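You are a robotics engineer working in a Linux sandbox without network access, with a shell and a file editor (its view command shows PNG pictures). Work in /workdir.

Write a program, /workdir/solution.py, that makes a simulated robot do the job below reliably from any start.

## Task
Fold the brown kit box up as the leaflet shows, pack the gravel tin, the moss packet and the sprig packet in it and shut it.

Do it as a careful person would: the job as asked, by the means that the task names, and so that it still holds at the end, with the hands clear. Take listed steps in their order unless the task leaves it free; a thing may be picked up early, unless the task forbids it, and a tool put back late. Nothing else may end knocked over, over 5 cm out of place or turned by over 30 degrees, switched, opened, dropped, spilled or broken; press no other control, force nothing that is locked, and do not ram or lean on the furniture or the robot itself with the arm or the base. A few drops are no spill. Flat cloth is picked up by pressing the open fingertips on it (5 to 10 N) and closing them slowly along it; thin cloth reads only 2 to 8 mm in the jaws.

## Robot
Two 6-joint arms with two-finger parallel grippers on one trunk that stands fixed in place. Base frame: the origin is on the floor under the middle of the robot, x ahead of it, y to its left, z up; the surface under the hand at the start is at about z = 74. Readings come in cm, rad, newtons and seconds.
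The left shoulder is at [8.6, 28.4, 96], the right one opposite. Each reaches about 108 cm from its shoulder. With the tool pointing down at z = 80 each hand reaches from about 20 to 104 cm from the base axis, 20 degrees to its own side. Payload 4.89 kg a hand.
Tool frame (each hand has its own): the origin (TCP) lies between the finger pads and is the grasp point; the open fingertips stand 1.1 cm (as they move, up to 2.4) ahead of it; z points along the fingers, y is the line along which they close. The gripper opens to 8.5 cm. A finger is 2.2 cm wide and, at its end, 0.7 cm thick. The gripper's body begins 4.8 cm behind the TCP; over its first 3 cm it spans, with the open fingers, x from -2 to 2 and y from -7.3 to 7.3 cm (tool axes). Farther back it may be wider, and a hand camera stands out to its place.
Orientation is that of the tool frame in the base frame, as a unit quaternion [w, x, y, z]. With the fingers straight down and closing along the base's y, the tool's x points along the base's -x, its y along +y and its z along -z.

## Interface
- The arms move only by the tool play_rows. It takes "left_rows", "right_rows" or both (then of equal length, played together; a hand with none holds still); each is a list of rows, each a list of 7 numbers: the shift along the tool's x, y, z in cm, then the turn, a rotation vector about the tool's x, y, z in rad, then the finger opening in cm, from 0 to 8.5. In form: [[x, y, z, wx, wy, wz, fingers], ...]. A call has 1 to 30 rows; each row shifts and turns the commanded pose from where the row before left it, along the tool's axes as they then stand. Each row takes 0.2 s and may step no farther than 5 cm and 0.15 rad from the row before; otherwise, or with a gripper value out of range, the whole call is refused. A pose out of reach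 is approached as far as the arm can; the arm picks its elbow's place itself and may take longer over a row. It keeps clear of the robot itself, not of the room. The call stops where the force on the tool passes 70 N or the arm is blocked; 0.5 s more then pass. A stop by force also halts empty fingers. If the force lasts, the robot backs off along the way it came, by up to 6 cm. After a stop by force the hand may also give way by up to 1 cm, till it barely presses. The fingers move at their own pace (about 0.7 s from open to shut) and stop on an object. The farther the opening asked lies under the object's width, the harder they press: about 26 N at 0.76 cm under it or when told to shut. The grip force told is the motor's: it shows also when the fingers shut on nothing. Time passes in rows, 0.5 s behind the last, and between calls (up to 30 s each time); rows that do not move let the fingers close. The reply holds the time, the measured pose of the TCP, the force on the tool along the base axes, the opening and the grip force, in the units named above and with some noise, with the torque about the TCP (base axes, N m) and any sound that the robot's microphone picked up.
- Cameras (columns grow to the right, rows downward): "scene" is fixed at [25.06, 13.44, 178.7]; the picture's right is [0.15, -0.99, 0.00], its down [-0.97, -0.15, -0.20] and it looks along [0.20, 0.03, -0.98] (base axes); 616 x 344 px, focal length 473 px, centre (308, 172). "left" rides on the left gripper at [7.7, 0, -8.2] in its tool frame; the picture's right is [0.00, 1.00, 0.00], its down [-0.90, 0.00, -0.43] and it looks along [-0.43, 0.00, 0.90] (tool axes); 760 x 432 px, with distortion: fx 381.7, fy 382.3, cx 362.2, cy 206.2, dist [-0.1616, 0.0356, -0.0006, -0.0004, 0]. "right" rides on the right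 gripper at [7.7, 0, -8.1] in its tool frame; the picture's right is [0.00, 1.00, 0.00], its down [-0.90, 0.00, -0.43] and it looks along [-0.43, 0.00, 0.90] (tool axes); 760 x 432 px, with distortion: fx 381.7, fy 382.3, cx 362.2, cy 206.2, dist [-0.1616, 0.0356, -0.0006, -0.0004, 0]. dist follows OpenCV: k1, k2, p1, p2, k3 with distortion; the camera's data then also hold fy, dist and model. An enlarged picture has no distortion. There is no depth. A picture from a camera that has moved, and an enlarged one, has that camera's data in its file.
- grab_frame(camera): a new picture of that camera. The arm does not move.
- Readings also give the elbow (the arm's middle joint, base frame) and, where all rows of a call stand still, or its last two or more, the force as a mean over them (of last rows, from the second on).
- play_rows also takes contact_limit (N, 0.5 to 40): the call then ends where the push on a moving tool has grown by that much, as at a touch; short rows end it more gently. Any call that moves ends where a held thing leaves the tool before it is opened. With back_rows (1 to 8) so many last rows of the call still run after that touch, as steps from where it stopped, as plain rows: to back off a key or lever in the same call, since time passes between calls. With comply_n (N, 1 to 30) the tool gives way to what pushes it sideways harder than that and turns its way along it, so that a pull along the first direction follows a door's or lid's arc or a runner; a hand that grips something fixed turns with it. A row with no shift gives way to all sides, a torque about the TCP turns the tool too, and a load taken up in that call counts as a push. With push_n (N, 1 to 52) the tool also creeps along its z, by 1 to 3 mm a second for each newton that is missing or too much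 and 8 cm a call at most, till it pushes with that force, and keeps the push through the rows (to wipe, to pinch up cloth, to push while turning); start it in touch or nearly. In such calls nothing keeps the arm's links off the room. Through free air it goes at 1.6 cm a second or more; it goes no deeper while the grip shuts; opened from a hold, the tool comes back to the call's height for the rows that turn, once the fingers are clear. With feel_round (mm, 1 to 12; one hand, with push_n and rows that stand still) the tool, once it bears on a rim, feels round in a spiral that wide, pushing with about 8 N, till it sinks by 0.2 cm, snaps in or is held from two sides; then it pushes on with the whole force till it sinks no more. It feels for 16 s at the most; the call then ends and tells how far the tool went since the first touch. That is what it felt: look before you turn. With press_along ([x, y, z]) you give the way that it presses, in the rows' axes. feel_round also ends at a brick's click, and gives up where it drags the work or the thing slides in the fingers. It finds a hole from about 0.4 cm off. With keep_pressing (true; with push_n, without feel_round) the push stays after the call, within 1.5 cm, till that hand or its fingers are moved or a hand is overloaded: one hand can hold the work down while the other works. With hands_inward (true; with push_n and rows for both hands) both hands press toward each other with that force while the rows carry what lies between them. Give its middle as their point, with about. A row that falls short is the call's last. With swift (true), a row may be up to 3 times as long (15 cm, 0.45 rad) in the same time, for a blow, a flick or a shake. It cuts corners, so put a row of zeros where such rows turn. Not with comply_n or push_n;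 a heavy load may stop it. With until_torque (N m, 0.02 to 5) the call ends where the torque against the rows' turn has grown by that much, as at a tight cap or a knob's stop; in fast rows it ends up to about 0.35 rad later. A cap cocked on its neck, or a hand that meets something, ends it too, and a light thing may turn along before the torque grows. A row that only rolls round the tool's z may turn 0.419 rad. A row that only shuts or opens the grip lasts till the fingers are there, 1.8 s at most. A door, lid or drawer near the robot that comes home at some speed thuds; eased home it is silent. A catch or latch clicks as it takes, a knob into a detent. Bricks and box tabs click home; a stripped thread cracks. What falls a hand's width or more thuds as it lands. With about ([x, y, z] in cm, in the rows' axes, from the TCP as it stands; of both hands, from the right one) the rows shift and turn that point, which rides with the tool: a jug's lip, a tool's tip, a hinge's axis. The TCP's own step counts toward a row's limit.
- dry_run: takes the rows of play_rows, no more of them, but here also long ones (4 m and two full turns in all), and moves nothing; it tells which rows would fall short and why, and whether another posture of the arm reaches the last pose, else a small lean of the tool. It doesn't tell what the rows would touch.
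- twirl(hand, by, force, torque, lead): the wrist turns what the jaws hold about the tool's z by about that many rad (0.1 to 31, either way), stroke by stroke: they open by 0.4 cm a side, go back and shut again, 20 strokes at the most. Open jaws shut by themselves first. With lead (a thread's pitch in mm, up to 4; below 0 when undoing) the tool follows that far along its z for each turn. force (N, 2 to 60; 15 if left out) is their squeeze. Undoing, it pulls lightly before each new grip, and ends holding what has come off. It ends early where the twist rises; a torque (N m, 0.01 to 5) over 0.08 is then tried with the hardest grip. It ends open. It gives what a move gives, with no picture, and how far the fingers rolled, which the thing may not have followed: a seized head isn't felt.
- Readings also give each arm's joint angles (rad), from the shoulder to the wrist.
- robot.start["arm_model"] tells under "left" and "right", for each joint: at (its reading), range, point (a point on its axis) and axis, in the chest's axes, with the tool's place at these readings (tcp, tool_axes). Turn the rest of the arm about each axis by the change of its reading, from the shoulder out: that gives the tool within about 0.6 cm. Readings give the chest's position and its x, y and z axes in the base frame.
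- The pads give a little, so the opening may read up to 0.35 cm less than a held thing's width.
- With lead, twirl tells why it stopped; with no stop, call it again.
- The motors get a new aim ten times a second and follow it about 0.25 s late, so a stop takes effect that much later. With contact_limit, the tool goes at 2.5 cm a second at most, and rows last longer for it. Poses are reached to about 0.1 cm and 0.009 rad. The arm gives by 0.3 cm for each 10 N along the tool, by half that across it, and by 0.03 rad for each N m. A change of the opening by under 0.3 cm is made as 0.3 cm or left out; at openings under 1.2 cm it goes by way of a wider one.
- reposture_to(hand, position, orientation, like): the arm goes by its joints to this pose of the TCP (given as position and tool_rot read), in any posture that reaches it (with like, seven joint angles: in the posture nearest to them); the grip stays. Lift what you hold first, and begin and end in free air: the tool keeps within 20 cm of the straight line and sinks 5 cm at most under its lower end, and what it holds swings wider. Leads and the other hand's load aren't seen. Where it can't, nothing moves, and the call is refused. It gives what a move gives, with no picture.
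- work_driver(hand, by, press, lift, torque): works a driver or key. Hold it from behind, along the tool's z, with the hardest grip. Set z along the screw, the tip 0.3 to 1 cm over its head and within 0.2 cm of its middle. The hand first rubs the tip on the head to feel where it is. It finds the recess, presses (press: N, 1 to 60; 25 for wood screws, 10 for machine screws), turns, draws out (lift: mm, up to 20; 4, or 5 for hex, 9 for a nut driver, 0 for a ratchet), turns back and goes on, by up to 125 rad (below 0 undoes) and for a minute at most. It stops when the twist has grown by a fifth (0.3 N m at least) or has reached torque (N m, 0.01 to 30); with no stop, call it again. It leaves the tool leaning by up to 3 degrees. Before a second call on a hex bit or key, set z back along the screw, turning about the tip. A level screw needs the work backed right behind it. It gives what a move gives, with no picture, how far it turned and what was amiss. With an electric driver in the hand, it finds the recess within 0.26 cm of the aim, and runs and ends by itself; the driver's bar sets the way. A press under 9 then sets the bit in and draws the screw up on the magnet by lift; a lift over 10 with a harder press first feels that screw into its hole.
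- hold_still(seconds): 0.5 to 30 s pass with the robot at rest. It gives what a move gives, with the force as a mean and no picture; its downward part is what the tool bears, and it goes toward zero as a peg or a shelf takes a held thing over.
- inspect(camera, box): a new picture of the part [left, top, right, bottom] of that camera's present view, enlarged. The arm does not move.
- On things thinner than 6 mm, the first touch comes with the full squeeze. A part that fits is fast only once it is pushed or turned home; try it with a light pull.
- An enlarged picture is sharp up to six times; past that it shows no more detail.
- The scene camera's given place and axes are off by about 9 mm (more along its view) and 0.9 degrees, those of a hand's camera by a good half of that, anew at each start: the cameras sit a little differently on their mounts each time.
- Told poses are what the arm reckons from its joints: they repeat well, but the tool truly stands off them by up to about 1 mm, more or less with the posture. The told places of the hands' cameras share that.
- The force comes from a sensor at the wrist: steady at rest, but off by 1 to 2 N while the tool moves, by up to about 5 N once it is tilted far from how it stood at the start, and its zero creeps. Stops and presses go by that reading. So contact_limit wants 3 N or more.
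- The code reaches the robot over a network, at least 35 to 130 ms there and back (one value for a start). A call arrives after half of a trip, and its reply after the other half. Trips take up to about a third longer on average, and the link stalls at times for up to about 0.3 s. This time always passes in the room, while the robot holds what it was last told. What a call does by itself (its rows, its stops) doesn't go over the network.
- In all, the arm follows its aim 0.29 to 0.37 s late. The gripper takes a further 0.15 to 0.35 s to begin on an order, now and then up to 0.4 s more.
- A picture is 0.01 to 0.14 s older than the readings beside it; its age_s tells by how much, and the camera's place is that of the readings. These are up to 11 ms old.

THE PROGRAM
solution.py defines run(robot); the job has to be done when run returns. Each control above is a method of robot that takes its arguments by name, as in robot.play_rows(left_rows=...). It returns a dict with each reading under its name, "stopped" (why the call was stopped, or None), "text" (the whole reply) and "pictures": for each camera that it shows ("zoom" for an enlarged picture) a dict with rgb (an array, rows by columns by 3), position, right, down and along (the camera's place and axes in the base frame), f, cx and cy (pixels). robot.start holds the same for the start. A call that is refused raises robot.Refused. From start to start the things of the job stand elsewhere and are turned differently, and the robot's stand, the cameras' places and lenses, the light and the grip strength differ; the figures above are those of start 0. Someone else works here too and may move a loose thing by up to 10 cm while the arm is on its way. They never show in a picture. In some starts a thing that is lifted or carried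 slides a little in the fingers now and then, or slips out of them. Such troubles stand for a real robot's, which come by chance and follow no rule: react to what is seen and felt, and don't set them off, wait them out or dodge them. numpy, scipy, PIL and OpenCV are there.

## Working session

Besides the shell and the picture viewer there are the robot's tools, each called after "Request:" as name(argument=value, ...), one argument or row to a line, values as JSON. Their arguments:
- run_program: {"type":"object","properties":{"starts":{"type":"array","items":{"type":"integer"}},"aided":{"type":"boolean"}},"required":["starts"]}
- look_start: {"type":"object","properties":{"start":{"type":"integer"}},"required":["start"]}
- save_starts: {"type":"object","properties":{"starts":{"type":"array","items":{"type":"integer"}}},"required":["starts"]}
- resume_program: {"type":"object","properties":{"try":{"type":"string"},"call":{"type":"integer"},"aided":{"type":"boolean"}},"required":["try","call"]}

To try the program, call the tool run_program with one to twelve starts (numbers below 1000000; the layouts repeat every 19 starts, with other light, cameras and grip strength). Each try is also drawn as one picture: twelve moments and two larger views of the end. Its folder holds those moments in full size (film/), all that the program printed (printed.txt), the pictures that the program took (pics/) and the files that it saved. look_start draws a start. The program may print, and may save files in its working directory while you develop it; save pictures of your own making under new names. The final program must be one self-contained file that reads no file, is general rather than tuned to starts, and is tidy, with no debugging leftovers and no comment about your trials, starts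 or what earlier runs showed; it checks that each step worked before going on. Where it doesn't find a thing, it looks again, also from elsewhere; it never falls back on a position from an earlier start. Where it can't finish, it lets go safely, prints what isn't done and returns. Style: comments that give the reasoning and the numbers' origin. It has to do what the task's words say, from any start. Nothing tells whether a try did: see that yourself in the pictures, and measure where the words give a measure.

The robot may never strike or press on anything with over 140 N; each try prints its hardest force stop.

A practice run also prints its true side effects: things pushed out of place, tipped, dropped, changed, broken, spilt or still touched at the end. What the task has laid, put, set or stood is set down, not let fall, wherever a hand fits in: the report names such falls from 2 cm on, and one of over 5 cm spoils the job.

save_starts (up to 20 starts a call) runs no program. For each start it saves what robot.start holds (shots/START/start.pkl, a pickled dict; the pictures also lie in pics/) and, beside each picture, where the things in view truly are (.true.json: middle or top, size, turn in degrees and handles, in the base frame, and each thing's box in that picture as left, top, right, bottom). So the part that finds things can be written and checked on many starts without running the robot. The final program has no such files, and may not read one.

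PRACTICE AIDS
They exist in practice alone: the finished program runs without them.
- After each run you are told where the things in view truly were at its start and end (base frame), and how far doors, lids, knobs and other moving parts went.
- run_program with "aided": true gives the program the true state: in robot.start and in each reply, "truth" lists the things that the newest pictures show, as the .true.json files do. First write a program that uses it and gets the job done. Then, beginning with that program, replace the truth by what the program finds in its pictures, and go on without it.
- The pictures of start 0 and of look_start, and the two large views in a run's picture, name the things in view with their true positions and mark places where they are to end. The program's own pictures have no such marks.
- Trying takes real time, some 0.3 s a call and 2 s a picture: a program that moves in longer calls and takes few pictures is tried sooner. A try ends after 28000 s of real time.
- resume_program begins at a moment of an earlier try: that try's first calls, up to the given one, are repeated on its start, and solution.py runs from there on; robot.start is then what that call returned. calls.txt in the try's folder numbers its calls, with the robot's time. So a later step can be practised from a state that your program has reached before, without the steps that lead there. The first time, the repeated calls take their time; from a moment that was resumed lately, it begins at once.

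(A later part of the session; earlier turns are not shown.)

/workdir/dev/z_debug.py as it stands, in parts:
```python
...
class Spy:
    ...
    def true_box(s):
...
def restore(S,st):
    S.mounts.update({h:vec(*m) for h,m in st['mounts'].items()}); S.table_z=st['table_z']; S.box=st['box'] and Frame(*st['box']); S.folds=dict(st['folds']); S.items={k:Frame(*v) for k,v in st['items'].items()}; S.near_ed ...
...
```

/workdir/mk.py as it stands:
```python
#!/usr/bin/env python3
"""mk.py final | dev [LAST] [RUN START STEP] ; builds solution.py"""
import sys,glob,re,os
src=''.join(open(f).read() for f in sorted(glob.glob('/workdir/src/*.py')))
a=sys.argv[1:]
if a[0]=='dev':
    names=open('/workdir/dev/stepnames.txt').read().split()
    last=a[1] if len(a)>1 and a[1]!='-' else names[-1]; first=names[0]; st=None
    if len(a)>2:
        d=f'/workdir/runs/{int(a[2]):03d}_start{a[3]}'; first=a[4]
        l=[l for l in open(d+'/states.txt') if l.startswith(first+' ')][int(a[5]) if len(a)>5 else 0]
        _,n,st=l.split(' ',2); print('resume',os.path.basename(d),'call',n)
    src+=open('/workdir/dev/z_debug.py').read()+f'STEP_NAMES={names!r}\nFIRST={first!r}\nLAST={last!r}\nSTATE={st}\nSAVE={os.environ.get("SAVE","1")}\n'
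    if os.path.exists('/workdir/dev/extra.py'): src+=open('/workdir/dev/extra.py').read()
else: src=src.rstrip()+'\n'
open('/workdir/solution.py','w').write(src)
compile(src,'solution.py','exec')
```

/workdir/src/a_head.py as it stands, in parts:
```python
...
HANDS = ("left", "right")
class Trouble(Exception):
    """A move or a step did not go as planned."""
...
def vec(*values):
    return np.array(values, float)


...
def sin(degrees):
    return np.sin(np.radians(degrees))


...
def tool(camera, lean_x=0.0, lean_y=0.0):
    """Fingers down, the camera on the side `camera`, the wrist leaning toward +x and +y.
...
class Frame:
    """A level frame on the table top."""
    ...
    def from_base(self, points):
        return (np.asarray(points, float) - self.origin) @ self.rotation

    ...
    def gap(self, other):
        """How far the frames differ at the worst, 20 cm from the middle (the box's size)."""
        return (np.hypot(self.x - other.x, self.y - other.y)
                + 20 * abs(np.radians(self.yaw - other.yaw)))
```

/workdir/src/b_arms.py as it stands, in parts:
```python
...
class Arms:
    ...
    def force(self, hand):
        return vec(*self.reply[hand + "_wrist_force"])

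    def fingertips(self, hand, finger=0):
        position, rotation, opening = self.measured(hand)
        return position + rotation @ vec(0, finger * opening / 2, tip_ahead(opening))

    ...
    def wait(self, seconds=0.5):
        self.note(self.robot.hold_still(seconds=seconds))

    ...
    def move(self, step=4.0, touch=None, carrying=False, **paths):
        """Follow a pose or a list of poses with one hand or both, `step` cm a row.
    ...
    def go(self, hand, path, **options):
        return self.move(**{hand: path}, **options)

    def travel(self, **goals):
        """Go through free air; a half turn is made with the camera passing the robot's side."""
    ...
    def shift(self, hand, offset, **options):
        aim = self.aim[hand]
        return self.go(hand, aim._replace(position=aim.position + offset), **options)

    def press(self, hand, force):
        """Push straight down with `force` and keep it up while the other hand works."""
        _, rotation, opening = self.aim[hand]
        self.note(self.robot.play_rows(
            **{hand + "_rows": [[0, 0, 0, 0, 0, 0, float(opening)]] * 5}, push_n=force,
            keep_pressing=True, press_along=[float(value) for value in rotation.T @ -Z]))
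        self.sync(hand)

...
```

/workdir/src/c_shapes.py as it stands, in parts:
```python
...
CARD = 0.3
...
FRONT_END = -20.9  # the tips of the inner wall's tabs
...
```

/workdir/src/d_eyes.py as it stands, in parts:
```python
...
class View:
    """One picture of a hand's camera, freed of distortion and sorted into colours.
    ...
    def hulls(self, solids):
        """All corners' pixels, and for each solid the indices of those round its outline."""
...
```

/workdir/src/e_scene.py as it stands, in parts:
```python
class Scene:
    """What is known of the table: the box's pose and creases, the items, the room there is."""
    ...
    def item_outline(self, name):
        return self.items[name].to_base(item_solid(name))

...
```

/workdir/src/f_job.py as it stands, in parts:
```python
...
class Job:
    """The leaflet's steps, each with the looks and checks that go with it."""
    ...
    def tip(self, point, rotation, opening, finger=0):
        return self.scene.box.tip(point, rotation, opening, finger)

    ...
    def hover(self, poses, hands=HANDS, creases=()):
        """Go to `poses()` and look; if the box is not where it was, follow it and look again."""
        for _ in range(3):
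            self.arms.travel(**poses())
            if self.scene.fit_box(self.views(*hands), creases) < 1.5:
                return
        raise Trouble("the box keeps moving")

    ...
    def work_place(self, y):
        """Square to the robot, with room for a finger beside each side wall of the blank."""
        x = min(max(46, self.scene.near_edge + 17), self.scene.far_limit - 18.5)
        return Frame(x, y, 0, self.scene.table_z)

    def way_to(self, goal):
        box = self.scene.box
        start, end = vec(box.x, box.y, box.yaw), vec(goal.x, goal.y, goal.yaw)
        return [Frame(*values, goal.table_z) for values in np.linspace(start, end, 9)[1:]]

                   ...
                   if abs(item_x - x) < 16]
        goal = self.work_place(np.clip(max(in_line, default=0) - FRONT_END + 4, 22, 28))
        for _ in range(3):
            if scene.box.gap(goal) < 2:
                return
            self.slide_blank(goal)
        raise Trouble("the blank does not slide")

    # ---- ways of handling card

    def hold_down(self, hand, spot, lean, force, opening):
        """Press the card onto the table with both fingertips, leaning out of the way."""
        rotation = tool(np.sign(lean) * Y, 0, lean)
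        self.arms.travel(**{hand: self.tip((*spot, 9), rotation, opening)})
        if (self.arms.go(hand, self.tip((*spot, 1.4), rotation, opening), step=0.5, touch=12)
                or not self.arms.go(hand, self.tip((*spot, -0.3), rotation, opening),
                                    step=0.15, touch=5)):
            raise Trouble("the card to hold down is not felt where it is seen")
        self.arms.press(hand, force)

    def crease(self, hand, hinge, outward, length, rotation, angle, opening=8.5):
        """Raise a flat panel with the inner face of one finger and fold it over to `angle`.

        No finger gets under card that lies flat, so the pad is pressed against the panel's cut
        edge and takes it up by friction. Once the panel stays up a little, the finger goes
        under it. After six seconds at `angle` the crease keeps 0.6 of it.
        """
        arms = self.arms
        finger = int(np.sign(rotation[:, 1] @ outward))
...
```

```bash
cd /workdir; cut -c1-220 runs/053_start14/log.txt; cut -c1-220 runs/053_start8/log.txt | head -48; cat runs/053_start14/calls.txt | tail -3
```

```text
== survey call 0
   1     3 play l[38.02 39.98 43.96] w8.52 F[ 0 -1  1] r[ 37.98 -12.    44.05] w8.52 F[1 0 0] off[50.1  9.6 34. ]
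   2     4 hold off[50.1  9.6 34. ]
   5     6 play l[38.   25.05 44.02] w8.52 F[0 0 0] r[ 37.98 -26.99  43.98] w8.52 F[ 0 -1  0] off[50.1  9.6 34. ]
   6     7 hold off[50.1  9.6 34. ]
   #1 search_box [49.45 10.07 34.  ] z74.00 err [-0.65  0.47  0.  ] 
   #2 find_item moss packet [ 54.77 -26.74  72.  ] err [-0.53 -0.04  0.  ] 
   #3 find_item sprig packet [ 36.05 -31.61 -17.  ] err [-0.75 -0.11 -1.  ] 
   #4 find_item gravel tin [ 42.33 -23.29   0.  ] err [ -0.37   0.01 -85.  ] 
   #5 measure_room edge 29.5 far 74.0 leaflet [87.4, 13.1, 87.3] -87.0 
== square_up call 8
   9    11 play l[ 5.05 22.05 19.95] w8.52 F[0 0 1] r[ 5.01 -6.03 20.04] w8.52 F[ 1 -1 -1] off[ 0.65 -0.47 -0.02]
  10    12 hold off[ 0.65 -0.47 -0.02]
   #6 fit_box [49.69  9.63 33.91] z74.00 err [-0.41  0.03 -0.07] 
  13    14 play l[ 5.02 22.03  7.01] w0.00 F[0 0 1] r[ 4.94 -6.04  7.04] w0.00 F[0 0 0] off[ 0.41 -0.03  0.07]
  14    17 play l[ 5.04 21.99  1.48] w0.00 F[0 0 0] off[ 0.41 -0.03  0.07]
  15    20 play l[ 5.05 21.95  0.34] w0.00 F[0 0 1] off[ 0.41 -0.03  0.07] STOP touch
  16    23 play r[ 4.97 -6.03  1.51] w0.00 F[0 0 0] off[ 0.41 -0.03  0.07]
  17    27 play r[ 4.95 -6.04  0.33] w0.00 F[0 0 1] off[ 0.41 -0.03  0.07] STOP touch
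  18    28 play l[ 6.74 22.86  0.33] w0.00 F[-2  0  4] r[ 5.17 -5.26  0.36] w0.00 F[0 0 1] off[ 0.24  0.68 -0.92] STOP stopped in row 5 (left hand): the force on the tool passed its limit a
!! trouble in square_up : stopped in row 5 (left hand): the force on the tool passed its limit at 70 N (the readings are from after the stop); the commanded pose is now the measured one
== survey call 0
   1     2 play l[38.06 39.99 43.96] w8.53 F[ 0 -1 -1] r[ 38.04 -12.    44.  ] w8.53 F[1 0 0] off[ 38.5  19.6 -37. ]
   2     3 hold off[ 38.5  19.6 -37. ]
   5     5 play l[37.99 24.97 43.99] w8.53 F[1 0 0] r[ 38.02 -26.98  43.93] w8.53 F[0 0 0] off[ 38.5  19.6 -37. ]
   6     6 hold off[ 38.5  19.6 -37. ]
   #1 search_box [ 38.83  19.89 -38.  ] z74.00 err [ 0.33  0.29 -1.  ] 
   #2 find_item moss packet [ 41.73 -21.98  84.  ] err [ 0.13 -0.28 -3.  ] 
   #3 find_item sprig packet [ 45.23 -11.18 -62.  ] err [ 0.33 -0.08  0.  ] 
   #4 find_item gravel tin [54.59 -1.55  0.  ] err [ 0.69 -0.05 -8.  ] 
   #5 measure_room edge 20.0 far 69.5 leaflet [77.5, 27.7, 87.3] -90.0 
== square_up call 8
   9    10 play l[ 4.97 22.03 19.94] w8.53 F[ 0 -1 -1] r[ 5.   -6.05 19.91] w8.53 F[0 0 0] off[-0.3  -0.32  0.58]
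  10    12 hold off[-0.3  -0.32  0.58]
   #6 fit_box [ 38.82  19.42 -37.86] z74.00 err [ 0.29 -0.15 -0.44] 
  13    14 play l[ 5.   22.01  7.01] w0.00 F[0 0 0] r[ 5.08 -5.99  6.99] w0.00 F[0 0 0] off[-0.29  0.15  0.44]
  14    17 play l[ 5.01 22.01  1.5 ] w0.00 F[0 0 0] off[-0.29  0.15  0.44]
  15    20 play l[ 5.03 22.03  0.33] w0.00 F[0 0 1] off[-0.29  0.15  0.44] STOP touch
  16    23 play r[ 5.1  -5.94  1.5 ] w0.00 F[0 0 0] off[-0.29  0.15  0.44]
  17    26 play r[ 5.1  -5.94  0.33] w0.00 F[0 0 1] off[-0.29  0.15  0.44] STOP touch
  18    30 play l[-7.74 30.    0.29] w0.00 F[ 5 -3 11] r[9.21 7.75 0.32] w0.00 F[-2 -6 13] off[ 3.96  5.32 17.64]
  19    32 play l[ 5.03 22.    8.92] w0.00 F[0 0 0] r[ 4.96 -6.02  8.95] w0.00 F[0 0 0] off[ -3.22  -1.22 -20.22]
  20    35 play l[ 2.01 28.07 27.99] w8.49 F[ 0 -1 -1] r[  1.94 -16.02  27.94] w8.53 F[ 0 -1  0] off[ -3.22  -1.22 -20.22]
  21    36 hold off[ -3.22  -1.22 -20.22]
   #7 fit_box [ 43.24  24.59 -20.6 ] z74.03 err [ 0.46 -0.15 -0.38] 
  24    38 play l[ 2.01 28.01 27.88] w8.49 F[0 1 0] r[  1.96 -16.03  27.88] w8.53 F[0 0 0] off[-0.48  0.15  0.28]
  25    38 hold off[-0.48  0.15  0.28]
   #8 fit_box [ 43.31  24.3  -20.62] z74.03 err [ 0.54 -0.44 -0.31] 
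  28    42 play l[ 5.04 22.06 19.96] w8.49 F[ 0 -1  0] r[ 4.92 -6.   20.  ] w8.53 F[0 1 0] off[-0.53  0.44  0.4 ]
  29    43 hold off[-0.53  0.44  0.4 ]
   #9 fit_box [ 43.04  24.62 -20.66] z74.03 err [ 0.26 -0.12 -0.44] 
  32    45 play l[ 5.01 22.02  6.91] w0.00 F[0 0 0] r[ 4.94 -6.01  7.  ] w0.00 F[0 0 0] off[-0.26  0.12  0.44]
  33    48 play l[ 5.03 22.01  1.43] w0.00 F[0 0 0] off[-0.26  0.12  0.44]
  34    51 play l[ 4.97 21.97  0.29] w0.00 F[0 0 1] off[-0.26  0.12  0.44] STOP touch
  35    54 play r[ 4.91 -5.98  1.49] w0.00 F[0 0 1] off[-0.26  0.12  0.44]
  36    58 play r[ 4.92 -5.99  0.3 ] w0.00 F[ 0 -1  2] off[-0.26  0.12  0.44] STOP touch
  37    60 play l[-0.58 24.66  0.27] w0.00 F[ 5 -1  9] r[ 9.08 -1.7   0.29] w0.00 F[-3 -5 12] off[0.99 1.48 9.12]
  38    61 play l[ 5.02 22.03  9.06] w0.00 F[ 0 -1  0] r[ 4.97 -6.    8.95] w0.00 F[ 0  0 -1] off[ -1.97   0.15 -11.54]
  39    65 play l[ 2.01 27.98 28.  ] w8.53 F[ 0 -1  0] r[  1.97 -15.99  27.92] w8.53 F[0 0 0] off[ -1.97   0.15 -11.54]
  40    66 hold off[ -1.97   0.15 -11.54]
   #10 fit_box [ 44.4   25.98 -11.88] z74.02 err [ 0.36 -0.13 -0.34] 
  43    67 play l[ 2.05 27.97 27.96] w8.53 F[-1  0  0] r[  1.94 -16.05  27.96] w8.53 F[0 0 1] off[-0.36  0.12  0.28]
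  44    68 hold off[-0.36  0.12  0.28]
   #11 fit_box [ 44.58  25.74 -11.98] z74.02 err [ 0.55 -0.36 -0.38] 
  47    72 play l[ 5.07 22.03 19.99] w8.53 F[ 0 -1  0] r[ 5.01 -5.98 19.94] w8.53 F[-1  0  0] off[-0.55  0.37  0.44]
  48    73 hold off[-0.55  0.37  0.44]
   #12 fit_box [ 44.31  26.06 -11.96] z74.02 err [ 0.28 -0.05 -0.43] 
  51    75 play l[ 5.02 21.99  7.02] w0.00 F[0 0 0] r[ 4.95 -6.04  7.  ] w0.00 F[-1  0  0] off[-0.28  0.05  0.43]
  52    78 play l[ 5.05 22.02  1.44] w0.00 F[0 0 0] off[-0.28  0.05  0.43]
16 23.3 s play_rows
17 26.7 s play_rows
18 28.1 s play_rows
```

View /workdir/runs/053_start14/film.png

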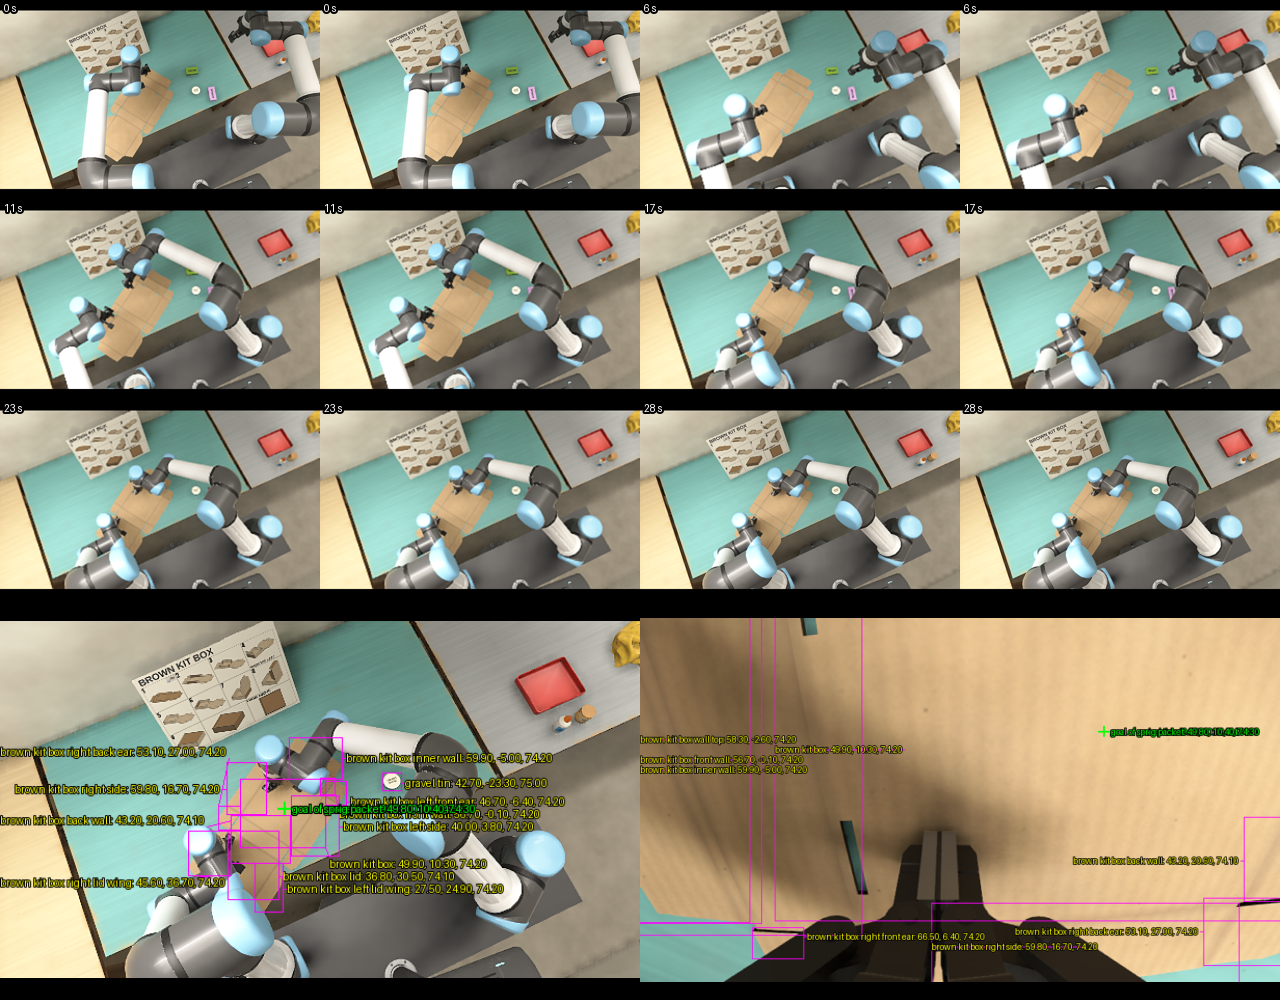

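```bash
cd /workdir; cat > dev/extra.py <<'E'
def run(robot):
    spy=Spy(robot); job=Job(spy); spy.job=job; A=job.arms
    def truth():
        spy.grab_frame(camera='scene'); A.wait(); return spy.true_box()
    for hand in HANDS: A.shift(hand,10*Z)
    A.travel(left=Frame(0,0,0,74).tip((45,65,25),tool(-X),0))
    k=0
    for name,R,w,depth,step,low in (('shut',tool(-X),0,.4,1.5,0),('shut slow',tool(-X),0,.4,.3,0),('shut light',tool(-X),0,.15,.5,0),('shut hard',tool(-X),0,.9,.5,0),
                          ('open',tool(-X),8.5,.4,.5,0),('open Y',tool(-Y),8.5,.4,.5,0),('open6 lean',tool(-Y,0,-25),6,.4,.5,.5),('shut lean',tool(-Y,0,-25),0,.4,.5,.5),('open leanx',tool(-X,0,-20),4,.4,.5,.8)):
        t=truth(); B=Frame(*t,74); job.scene.box=B; k+=1; d=5*(1 if k%2 else -1)
        A.travel(right=B.tip((0,5,5),R,w)); A.go('right',B.tip((0,5,1+low),R,w))
        A.go('right',B.tip((0,5,-.5),R,w),step=.1,touch=3); z=job.fingertips('right')[2]
        A.go('right',[B.tip((0,5,z-depth),R,w),B.tip((0,5+d,z-depth),R,w)],step=step); F=A.force('right')@B.rotation
        A.shift('right',5*Z); t2=truth()
        print(name,'z',z.round(2),'F',F,'moved',B.from_base([*t2[:2],74])[:2]/d,(t2-t)[2].round(1))
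E
./mk.py dev
```

```text
(no output)
```

Request:
resume_program(
  try="053_start0",
  call=13,
  aided=true,
)

```text
start 0: the program ran to its end; ended at 120 s after 84 calls; force stops 0; side effects: none; picture: runs/054_start0/film.png
truly, at the start (base frame, cm): brown kit box middle [42.5, 22.5, 74.1], turned -8.0 degrees; gravel tin middle [48.6, -15.0, 75.0], turned -128.0 degrees; brown kit box inside top [42.5, 22.7, 74.3], turned -8.0 degrees; moss packet middle [36.6, -18.9, 75.0], turned 28.0 degrees; sprig packet middle [67.0, -2.5, 75.0], turned -123.0 degrees; leaflet middle [77.9, 28.3, 87.3], turned -91.0 degrees; brown kit box right lid wing middle [56.8, 45.1, 74.1], turned to 0.0 degrees (shut 90.0, open 0.0); brown kit box right back ear middle [56.0, 32.9, 74.1], turned to 0.0 degrees (shut 90.0, open 0.0); brown kit box lid middle [46.0, 46.4, 74.1], turned to 0.0 degrees (shut 90.0, open 0.0); brown kit box back wall middle [44.3, 34.7, 74.1], turned to -0.0 degrees (shut 90.0, open 0.0); brown kit box right side middle [54.2, 20.8, 74.1], turned to 0.0 degrees (shut 90.0, open 0.0); brown kit box lid flap middle [47.7, 57.6, 74.1], turned to 0.0 degrees (shut 90.0, open 0.0); brown kit box right front ear middle [52.4, 8.6, 74.1], turned to -0.0 degrees (shut 90.0, open 0.0); brown kit box left lid wing middle [35.4, 48.3, 74.1], turned to 0.0 degrees (shut 90.0, open 0.0); brown kit box left back ear middle [32.6, 36.4, 74.1], turned to 0.0 degrees (shut 90.0, open 0.0); brown kit box inner wall middle [39.8, 4.4, 74.1], turned to -0.0 degrees (shut 90.0, open 0.0)
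truly, at the end (base frame, cm): brown kit box middle [43.7, 25.3, 74.1], turned -9.0 degrees; gravel tin middle [48.6, -15.0, 75.0], turned -128.0 degrees; brown kit box inside top [43.7, 25.4, 74.3], turned -9.0 degrees; moss packet middle [36.6, -18.9, 75.0], turned 28.0 degrees; sprig packet middle [67.0, -2.5, 75.0], turned -123.0 degrees; brown kit box back wall middle [45.5, 37.5, 74.2], turned to 0.0 degrees (shut 90.0, open 0.0); brown kit box left side middle [32.0, 27.0, 74.2], turned to 0.3 degrees (shut 90.0, open 0.0); brown kit box left back ear middle [33.8, 39.1, 74.2], turned to 0.3 degrees (shut 90.0, open 0.0); brown kit box right side middle [55.4, 23.5, 74.2], turned to 0.2 degrees (shut 90.0, open 0.0); brown kit box right back ear middle [57.2, 35.6, 74.2], turned to 0.3 degrees (shut 90.0, open 0.0); brown kit box lid middle [47.2, 49.1, 74.2], turned to -0.0 degrees (shut 90.0, open 0.0); brown kit box front wall middle [41.9, 13.1, 74.1], turned to -0.0 degrees (shut 90.0, open 0.0); brown kit box left lid wing middle [36.6, 51.1, 74.2], turned to 0.0 degrees (shut 90.0, open 0.0); brown kit box wall top middle [41.4, 10.1, 74.2], turned to 0.0 degrees (shut 90.0, open 0.0); brown kit box right lid wing middle [58.0, 47.9, 74.2], turned to 0.1 degrees (shut 90.0, open 0.0); brown kit box left front ear middle [30.2, 14.9, 74.2], turned to 0.3 degrees (shut 90.0, open 0.0)
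truly, parts that move: brown kit box right lid wing turns from 90 (shut) to 0 (open) degrees: 0 at the start, 0 to 0.1 on the way, 0.1 at the end; brown kit box right back ear turns from 90 (shut) to 0 (open) degrees: 0 at the start, 0 to 0.3 on the way, 0.3 at the end; brown kit box lid turns from 90 (shut) to 0 (open) degrees: 0 at the start, 0 to 0 on the way, -0 at the end; brown kit box back wall turns from 90 (shut) to 0 (open) degrees: -0 at the start, -0 to -0 on the way, 0 at the end; brown kit box right side turns from 90 (shut) to 0 (open) degrees: 0 at the start, 0 to 0.2 on the way, 0.2 at the end; brown kit box lid flap turns from 90 (shut) to 0 (open) degrees: 0 at the start, 0 to 0 on the way, 0 at the end; brown kit box right front ear turns from 90 (shut) to 0 (open) degrees: -0 at the start, -0 to 0.3 on the way, 0.2 at the end; brown kit box left lid wing turns from 90 (shut) to 0 (open) degrees: 0 at the start, 0 to 0 on the way, 0 at the end
shut z 0.29 F [-0.11 -4.16  8.9 ] moved [0.01 0.58] -0.5
shut slow z 0.3 F [0.   2.63 6.6 ] moved [-0.02  0.56] -0.2
shut light z 0.29 F [ 0.2  -3.21  5.9 ] moved [0.02 0.51] 0.0
shut hard z 0.3 F [-1.75  6.   15.8 ] moved [-0.03  0.66] 0.2
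open z 0.28 F [-0.17 -4.17  7.2 ] moved [0.01 0.61] 0.0
open Y z 0.27 F [0.23 3.78 7.5 ] moved [-0.02  0.81] 0.1
open6 lean z 0.75 F [ 0.78 -4.53  8.  ] moved [-0.    0.85] 0.2
shut lean z 0.75 F [0.85 2.45 5.5 ] moved [-0.02  0.58] -0.2
open leanx z 1.14 F [ 0.92 -4.11  7.8 ] moved [0.03 0.65] 0.2
```

```bash
cd /workdir; cat > dev/extra.py <<'E'
def run(robot):
    spy=Spy(robot); job=Job(spy); spy.job=job; A=job.arms; S=job.scene
    S.box=Frame(49.69,9.63,33.91,74.03); goal=Frame(46.5,22,0,74.03)
    spots = {"left": (5, 22), "right": (5, -6)}
    spy.grab_frame(camera='scene')
    start,end=vec(49.69,9.63,33.91),vec(46.5,22,0)
    for t in np.linspace(0,.4,17):
        f=Frame(*(start+t*(end-start)),74.03)
        try: A.move(step=1.5,**{h:f.tip((*p,-.1),tool(-X),0) for h,p in spots.items()})
        except Trouble as e: print(e); break
        print(t.round(2),job.fingertips('left'),A.force('left'),A.force('right'),spy.true_box(),np.array(A.reply['left_joint angles']),{k[:12]:v['now'] for k,v in spy.T.items() if abs(v.get('now',0))>.4})
E
./mk.py dev
```

```text
(no output)
```

Request:
resume_program(
  try="053_start14",
  call=17,
  aided=true,
)

```text
start 14: the program ran to its end; ended at 42 s after 18 calls; force stops 0; side effects: refill is still touched; refill lid is still touched; picture: runs/055_start14/film.png
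truly, at the start (base frame, cm): brown kit box middle [50.1, 9.6, 74.1], turned 34.0 degrees; gravel tin middle [42.7, -23.3, 75.0], turned 85.0 degrees; brown kit box inside top [50.0, 9.7, 74.3], turned 34.0 degrees; moss packet middle [55.3, -26.7, 75.0], turned 72.0 degrees; sprig packet middle [36.8, -31.5, 75.0], turned 164.0 degrees; brown kit box front wall middle [56.9, -0.6, 74.1], turned to -0.0 degrees (shut 90.0, open 0.0); brown kit box right side middle [59.9, 16.2, 74.1], turned to -0.0 degrees (shut 90.0, open 0.0); brown kit box right front ear middle [66.7, 6.0, 74.1], turned to -0.0 degrees (shut 90.0, open 0.0); brown kit box wall top middle [58.6, -3.1, 74.1], turned to -0.0 degrees (shut 90.0, open 0.0); brown kit box inner wall middle [60.2, -5.6, 74.1], turned to -0.0 degrees (shut 90.0, open 0.0); brown kit box left side middle [40.3, 3.0, 74.1], turned to 0.0 degrees (shut 90.0, open 0.0); brown kit box back wall middle [43.2, 19.8, 74.1], turned to -0.0 degrees (shut 90.0, open 0.0); brown kit box left front ear middle [47.1, -7.2, 74.1], turned to -0.0 degrees (shut 90.0, open 0.0); brown kit box right back ear middle [53.1, 26.3, 74.1], turned to 0.0 degrees (shut 90.0, open 0.0); brown kit box left back ear middle [33.5, 13.2, 74.1], turned to 0.0 degrees (shut 90.0, open 0.0); leaflet middle [87.4, 13.1, 87.3], turned -87.0 degrees
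truly, at the end (base frame, cm): brown kit box middle [49.5, 13.3, 74.2], turned 24.0 degrees; gravel tin middle [42.7, -23.3, 75.0], turned 85.0 degrees; brown kit box inside top [49.4, 13.4, 74.3], turned 24.0 degrees; moss packet middle [55.3, -26.7, 75.0], turned 72.0 degrees; sprig packet middle [36.8, -31.5, 75.0], turned 164.0 degrees; brown kit box right lid wing middle [49.2, 40.0, 74.2], turned to 0.3 degrees (shut 90.0, open 0.0); brown kit box lid middle [39.6, 35.2, 74.1], turned to 0.0 degrees (shut 90.0, open 0.0); brown kit box front wall middle [54.6, 2.0, 74.2], turned to 0.0 degrees (shut 90.0, open 0.0); brown kit box right side middle [60.3, 18.1, 74.2], turned to 0.1 degrees (shut 90.0, open 0.0); brown kit box right front ear middle [65.3, 7.0, 74.2], turned to 0.0 degrees (shut 90.0, open 0.0); brown kit box wall top middle [55.8, -0.7, 74.2], turned to -0.0 degrees (shut 90.0, open 0.0); brown kit box back wall middle [44.4, 24.5, 74.1], turned to -0.0 degrees (shut 90.0, open 0.0); brown kit box right back ear middle [55.2, 29.3, 74.2], turned to 0.0 degrees (shut 90.0, open 0.0); brown kit box inner wall middle [57.0, -3.4, 74.2], turned to -0.0 degrees (shut 90.0, open 0.0); brown kit box left side middle [38.7, 8.4, 74.2], turned to 0.0 degrees (shut 90.0, open 0.0); brown kit box left lid wing middle [29.6, 31.1, 74.2], turned to 0.1 degrees (shut 90.0, open 0.0)
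truly, parts that move: brown kit box front wall turns from 90 (shut) to 0 (open) degrees: -0 at the start, -0 to -0 on the way, 0 at the end; brown kit box right side turns from 90 (shut) to 0 (open) degrees: -0 at the start, -0 to 0.1 on the way, 0.1 at the end; brown kit box right front ear turns from 90 (shut) to 0 (open) degrees: -0 at the start, -0 to -0 on the way, 0 at the end; brown kit box wall top turns from 90 (shut) to 0 (open) degrees: -0 at the start, -0 to -0 on the way, -0 at the end; brown kit box inner wall turns from 90 (shut) to 0 (open) degrees: -0 at the start, -0 to -0 on the way, -0 at the end; brown kit box left side turns from 90 (shut) to 0 (open) degrees: 0 at the start, 0 to 0 on the way, 0 at the end; brown kit box back wall turns from 90 (shut) to 0 (open) degrees: -0 at the start, -0 to -0 on the way, -0 at the end; brown kit box left front ear turns from 90 (shut) to 0 (open) degrees: -0 at the start, -0 to -0 on the way, -0 at the end
0.0 [ 5.03 21.95  0.28] [ 0.5 -0.8 11.6] [-2.3 -1.8  8.9] [50.1   9.6  33.95] [-0.06  0.24  0.    2.52  2.77  1.57  0.53] {}
0.02 [ 5.33 22.13  0.29] [-3.3 -4.  11.9] [-0.5 -3.4  8.4] [50.08  9.7  33.82] [-0.07  0.24  0.    2.52  2.76  1.56  0.51] {}
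0.05 [ 5.71 22.35  0.29] [-3.1 -4.4 12. ] [ 1.8 -4.1  7.3] [50.06  9.9  33.05] [-0.08  0.25  0.    2.51  2.76  1.57  0.48] {}
0.08 [ 6.15 22.55  0.27] [-2.7 -5.2 12.2] [ 0.8 -3.2  8.1] [50.02 10.16 32.55] [-0.09  0.25  0.    2.51  2.75  1.57  0.45] {}
0.1 [ 6.59 22.77  0.29] [-3.1 -4.8 13.2] [ 1.6 -3.3  7.7] [50.   10.4  31.75] [-0.1   0.25  0.    2.5   2.75  1.57  0.43] {}
0.12 [ 7.01 22.99  0.27] [-3.2 -5.4 12.9] [ 1.1 -2.7  7.6] [49.94 10.64 31.33] [-0.11  0.25  0.    2.5   2.76  1.57  0.4 ] {}
0.15 [ 7.43 23.17  0.28] [-3.8 -4.6 12.8] [ 2.2 -3.9  8. ] [49.94 10.88 30.73] [-0.13  0.26  0.    2.5   2.75  1.57  0.38] {}
0.18 [ 7.84 23.37  0.28] [-3.8 -5.  12.3] [ 2.5 -3.3  8. ] [49.88 11.1  30.1 ] [-0.14  0.26  0.    2.5   2.75  1.56  0.35] {}
0.2 [ 8.3  23.54  0.29] [-2.9 -4.9 11.9] [ 1.3 -3.   8.9] [49.84 11.34 29.29] [-0.14  0.26  0.    2.48  2.74  1.57  0.33] {}
0.22 [ 8.7  23.75  0.29] [-3.2 -5.8 12.6] [ 1.3 -3.7  8.1] [49.78 11.58 28.82] [-0.15  0.26  0.    2.48  2.74  1.57  0.3 ] {}
0.25 [ 9.09 23.94  0.27] [-3.3 -5.4 13.1] [ 0.3 -3.7  9.5] [49.76 11.8  28.14] [-0.17  0.26  0.    2.48  2.74  1.56  0.28] {}
0.28 [ 9.56 24.13  0.27] [-3.2 -4.7 12.6] [ 0.8 -4.5  8.6] [49.7  12.06 27.72] [-0.17  0.27  0.    2.48  2.74  1.57  0.26] {}
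0.3 [ 9.9  24.29  0.28] [-2.6 -5.7 12.5] [ 0.  -3.8  8.4] [49.68 12.28 27.04] [-0.18  0.27  0.    2.47  2.74  1.56  0.23] {}
0.32 [10.39 24.49  0.28] [-2.2 -5.4 12.5] [ 2.1 -3.2  8.7] [49.62 12.56 26.22] [-0.19  0.27  0.    2.47  2.74  1.57  0.21] {}
0.35 [10.79 24.61  0.27] [-3.3 -5.  12.5] [ 1.  -3.6  9.1] [49.58 12.82 25.68] [-0.2   0.28  0.    2.46  2.74  1.57  0.18] {}
0.38 [11.2  24.78  0.28] [-3.  -5.4 12.1] [ 2.1 -1.1  7.7] [49.54 13.04 24.92] [-0.21  0.28  0.    2.46  2.73  1.56  0.16] {}
0.4 [11.57 24.92  0.27] [-3.4 -5.4 13.2] [ 2.2 -2.7  8.4] [49.5  13.28 24.38] [-0.22  0.28  0.    2.45  2.73  1.57  0.14] {}
```

```bash
cd /workdir; rm dev/extra.py; cat > dev/replay.py <<'E'
import glob,pickle,sys,time
for f in sorted(glob.glob('/workdir/src/*.py')): exec(open(f).read())
np.set_printoptions(precision=2, suppress=True, linewidth=220)
exec('def state'+open('/workdir/dev/z_debug.py').read().split('def state')[1].split('def run')[0])
def load(path):
    d=pickle.load(open(path,'rb')); S=Scene(); restore(S,d['state'])
    return d,S,[View(p,h,S.mounts) for h,p in d['pics']]
def find(run,start,k): return glob.glob(f'/workdir/runs/{run:03d}_start{start}/f{k:03d}_*.pkl')[0]
def straight(d,i):
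    p=d['pics'][i][1]; K=vec([p['f'],0,p['cx']],[0,p['fy'],p['cy']],[0,0,1]); N=vec([p['f'],0,480],[0,p['f'],280],[0,0,1])
    return cv2.remap(np.ascontiguousarray(p['rgb'][:,:,::-1]),*cv2.initUndistortRectifyMap(K,vec(*p['dist']),None,N,(960,560),cv2.CV_32FC1),cv2.INTER_LINEAR)
def classes(v):
    im=np.zeros((560,960,3),np.uint8)
    for k,c in (('table',(120,110,0)),('card',(60,120,190)),('moss packet',(0,255,0)),('sprig packet',(255,0,255)),('gravel tin',(255,255,255))): im[v.colour[k]]=c
    return im
def draw(im,v,solids,col=(0,0,255)):
    px,hs=v.hulls(solids)
    for h in hs: cv2.polylines(im,[np.int32(px[h]*16)],True,col,1,cv2.LINE_AA,4)
    return im
def sheet(ims,cols=2,sc=1):
    ims=[cv2.resize(i,None,fx=sc,fy=sc,interpolation=cv2.INTER_AREA) for i in ims]
    while len(ims)%cols: ims.append(ims[0]*0)
    cv2.imwrite('/workdir/pics/m.png',np.vstack([np.hstack(ims[i:i+cols]) for i in range(0,len(ims),cols)]))
E
python3 - <<'E'
exec(open('/workdir/dev/replay.py').read())
d,S,V=load(find(53,14,5))
sheet([straight(d,i) for i in range(4)]+[classes(v) for v in V],4,.45)
E
```

```text
(no output)
```

View /workdir/pics/m.png

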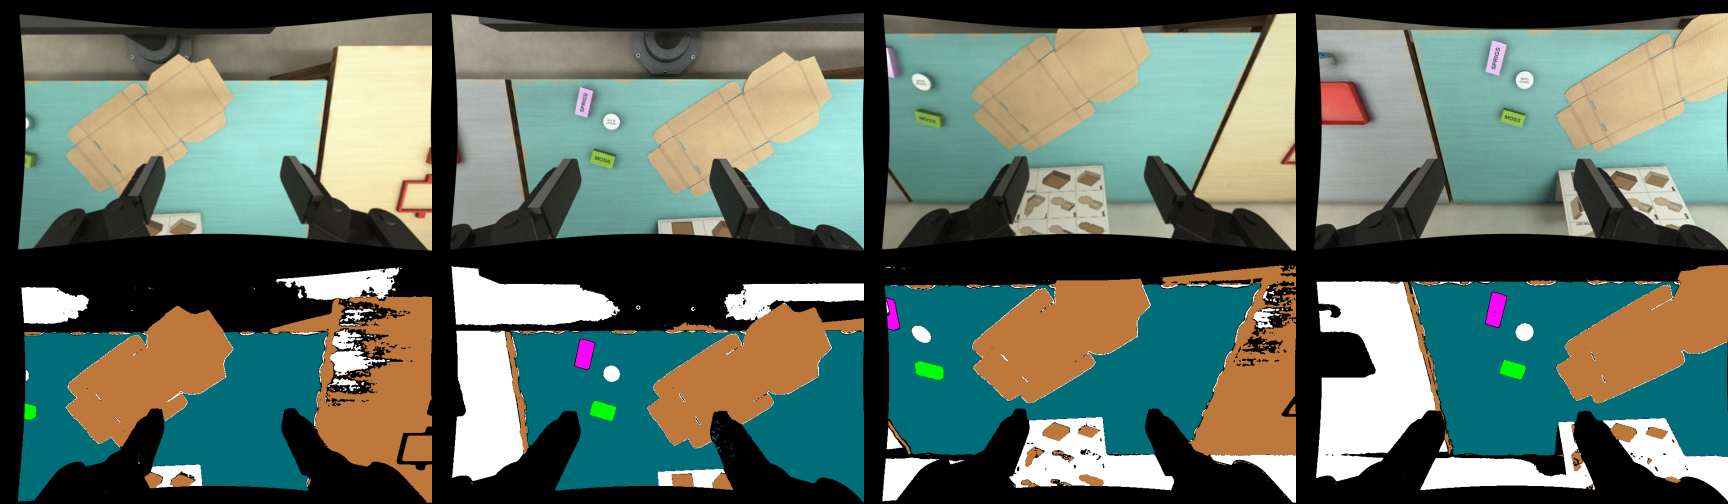

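```bash
cd /workdir; python3 - <<'E'
s=open('src/f_job.py').read()
a=s.index('    def way_to(self, goal):'); b=s.index('    # ---- ways of handling card')
s=s[:a]+'''    def way_to(self, goal, share=1.0):
        box = self.scene.box
        start, end = vec(box.x, box.y, box.yaw), vec(goal.x, goal.y, goal.yaw)
        return [Frame(*(start + part * (end - start)), box.table_z)
                for part in np.linspace(0, share, 9)]

    def slide_blank(self, goal):
        """Push the blank over the table under both hands' pads, on the floor and on the lid."""
        arms, scene = self.arms, self.scene
        grips = {"left": ((2, 23), tool(Y, 0, 25)), "right": ((2, -5), tool(-Y, 0, -25))}
        heights = {}
        for hand, (spot, rotation) in grips.items():
            self.touch_card(hand, spot, rotation, 6)
            heights[hand] = arms.fingertips(hand)[2]
        # A leaning finger, 2.2 cm wide, touches with its lower corner.
        scene.table_z = np.mean(list(heights.values())) - 1.1 * sin(25) - CARD
        # The arm gives 0.3 cm to 10 N, so aiming 0.6 cm too low presses with about 17 N. The
        # pads creep over the card by a fifth of their way or more, and so go that much farther.
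        way = self.way_to(goal, 1.2)
        arms.move(step=0.5, touch=40, **{
            hand: [frame.tip((*spot, heights[hand] - frame.table_z - 0.6), rotation, 6)
                   for frame in way] for hand, (spot, rotation) in grips.items()})
        arms.move(**{hand: arms.aim[hand]._replace(position=arms.aim[hand].position + 9 * Z)
                     for hand in HANDS})
        scene.box = Frame(goal.x, goal.y, goal.yaw, scene.table_z)

    def square_up(self):
        """Bring the blank to where both arms reach all round it, clear of the items."""
        scene = self.scene
        x = self.work_place(0).x
        in_line = [y for name in scene.items for item_x, y, _ in scene.item_outline(name)
                   if abs(item_x - x) < 16]
        goal = self.work_place(np.clip(max(in_line, default=0) - FRONT_END + 4, 22, 28))
        for slides in range(7):
            self.hover(lambda: dict(left=self.tip((2, 28, 18), tool(Y), 6),
                                    right=self.tip((2, -12, 18), tool(-Y), 6)))
            if slides and scene.box.gap(goal) < 2:
                return
            self.slide_blank(goal)
        raise Trouble("the blank does not slide")

'''+s[b:]
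a=s.index('    def hold_down('); b=s.index('    def crease(')
s=s[:a]+'''    def touch_card(self, hand, spot, rotation, opening):
        self.arms.travel(**{hand: self.tip((*spot, 9), rotation, opening)})
        if (self.arms.go(hand, self.tip((*spot, 1.6), rotation, opening), step=0.5, touch=12)
                or not self.arms.go(hand, self.tip((*spot, -0.6), rotation, opening),
                                    step=0.15, touch=4)):
            raise Trouble("the card is not felt where it is seen")

    def hold_down(self, hand, spot, lean, force, opening):
        """Press the card onto the table with both fingertips, leaning out of the way."""
        self.touch_card(hand, spot, tool(np.sign(lean) * Y, 0, lean), opening)
        self.arms.press(hand, force)

'''+s[b:]
open('src/f_job.py','w').write(s)
E
./mk.py dev calibrate
cat > dev/lg.sh <<'E'
#!/bin/bash
# lg.sh RUN START [pattern]: vision and step lines
for s in ${2//,/ }; do echo "--- $s"; grep -E "${3:-^(==|!!|   #)|STOP [^t]|heard}" /workdir/runs/$(printf %03d $1)_start$s/log.txt | cut -c1-${W:-200}; done
E
chmod +x dev/lg.sh
```

```text
(no output)
```

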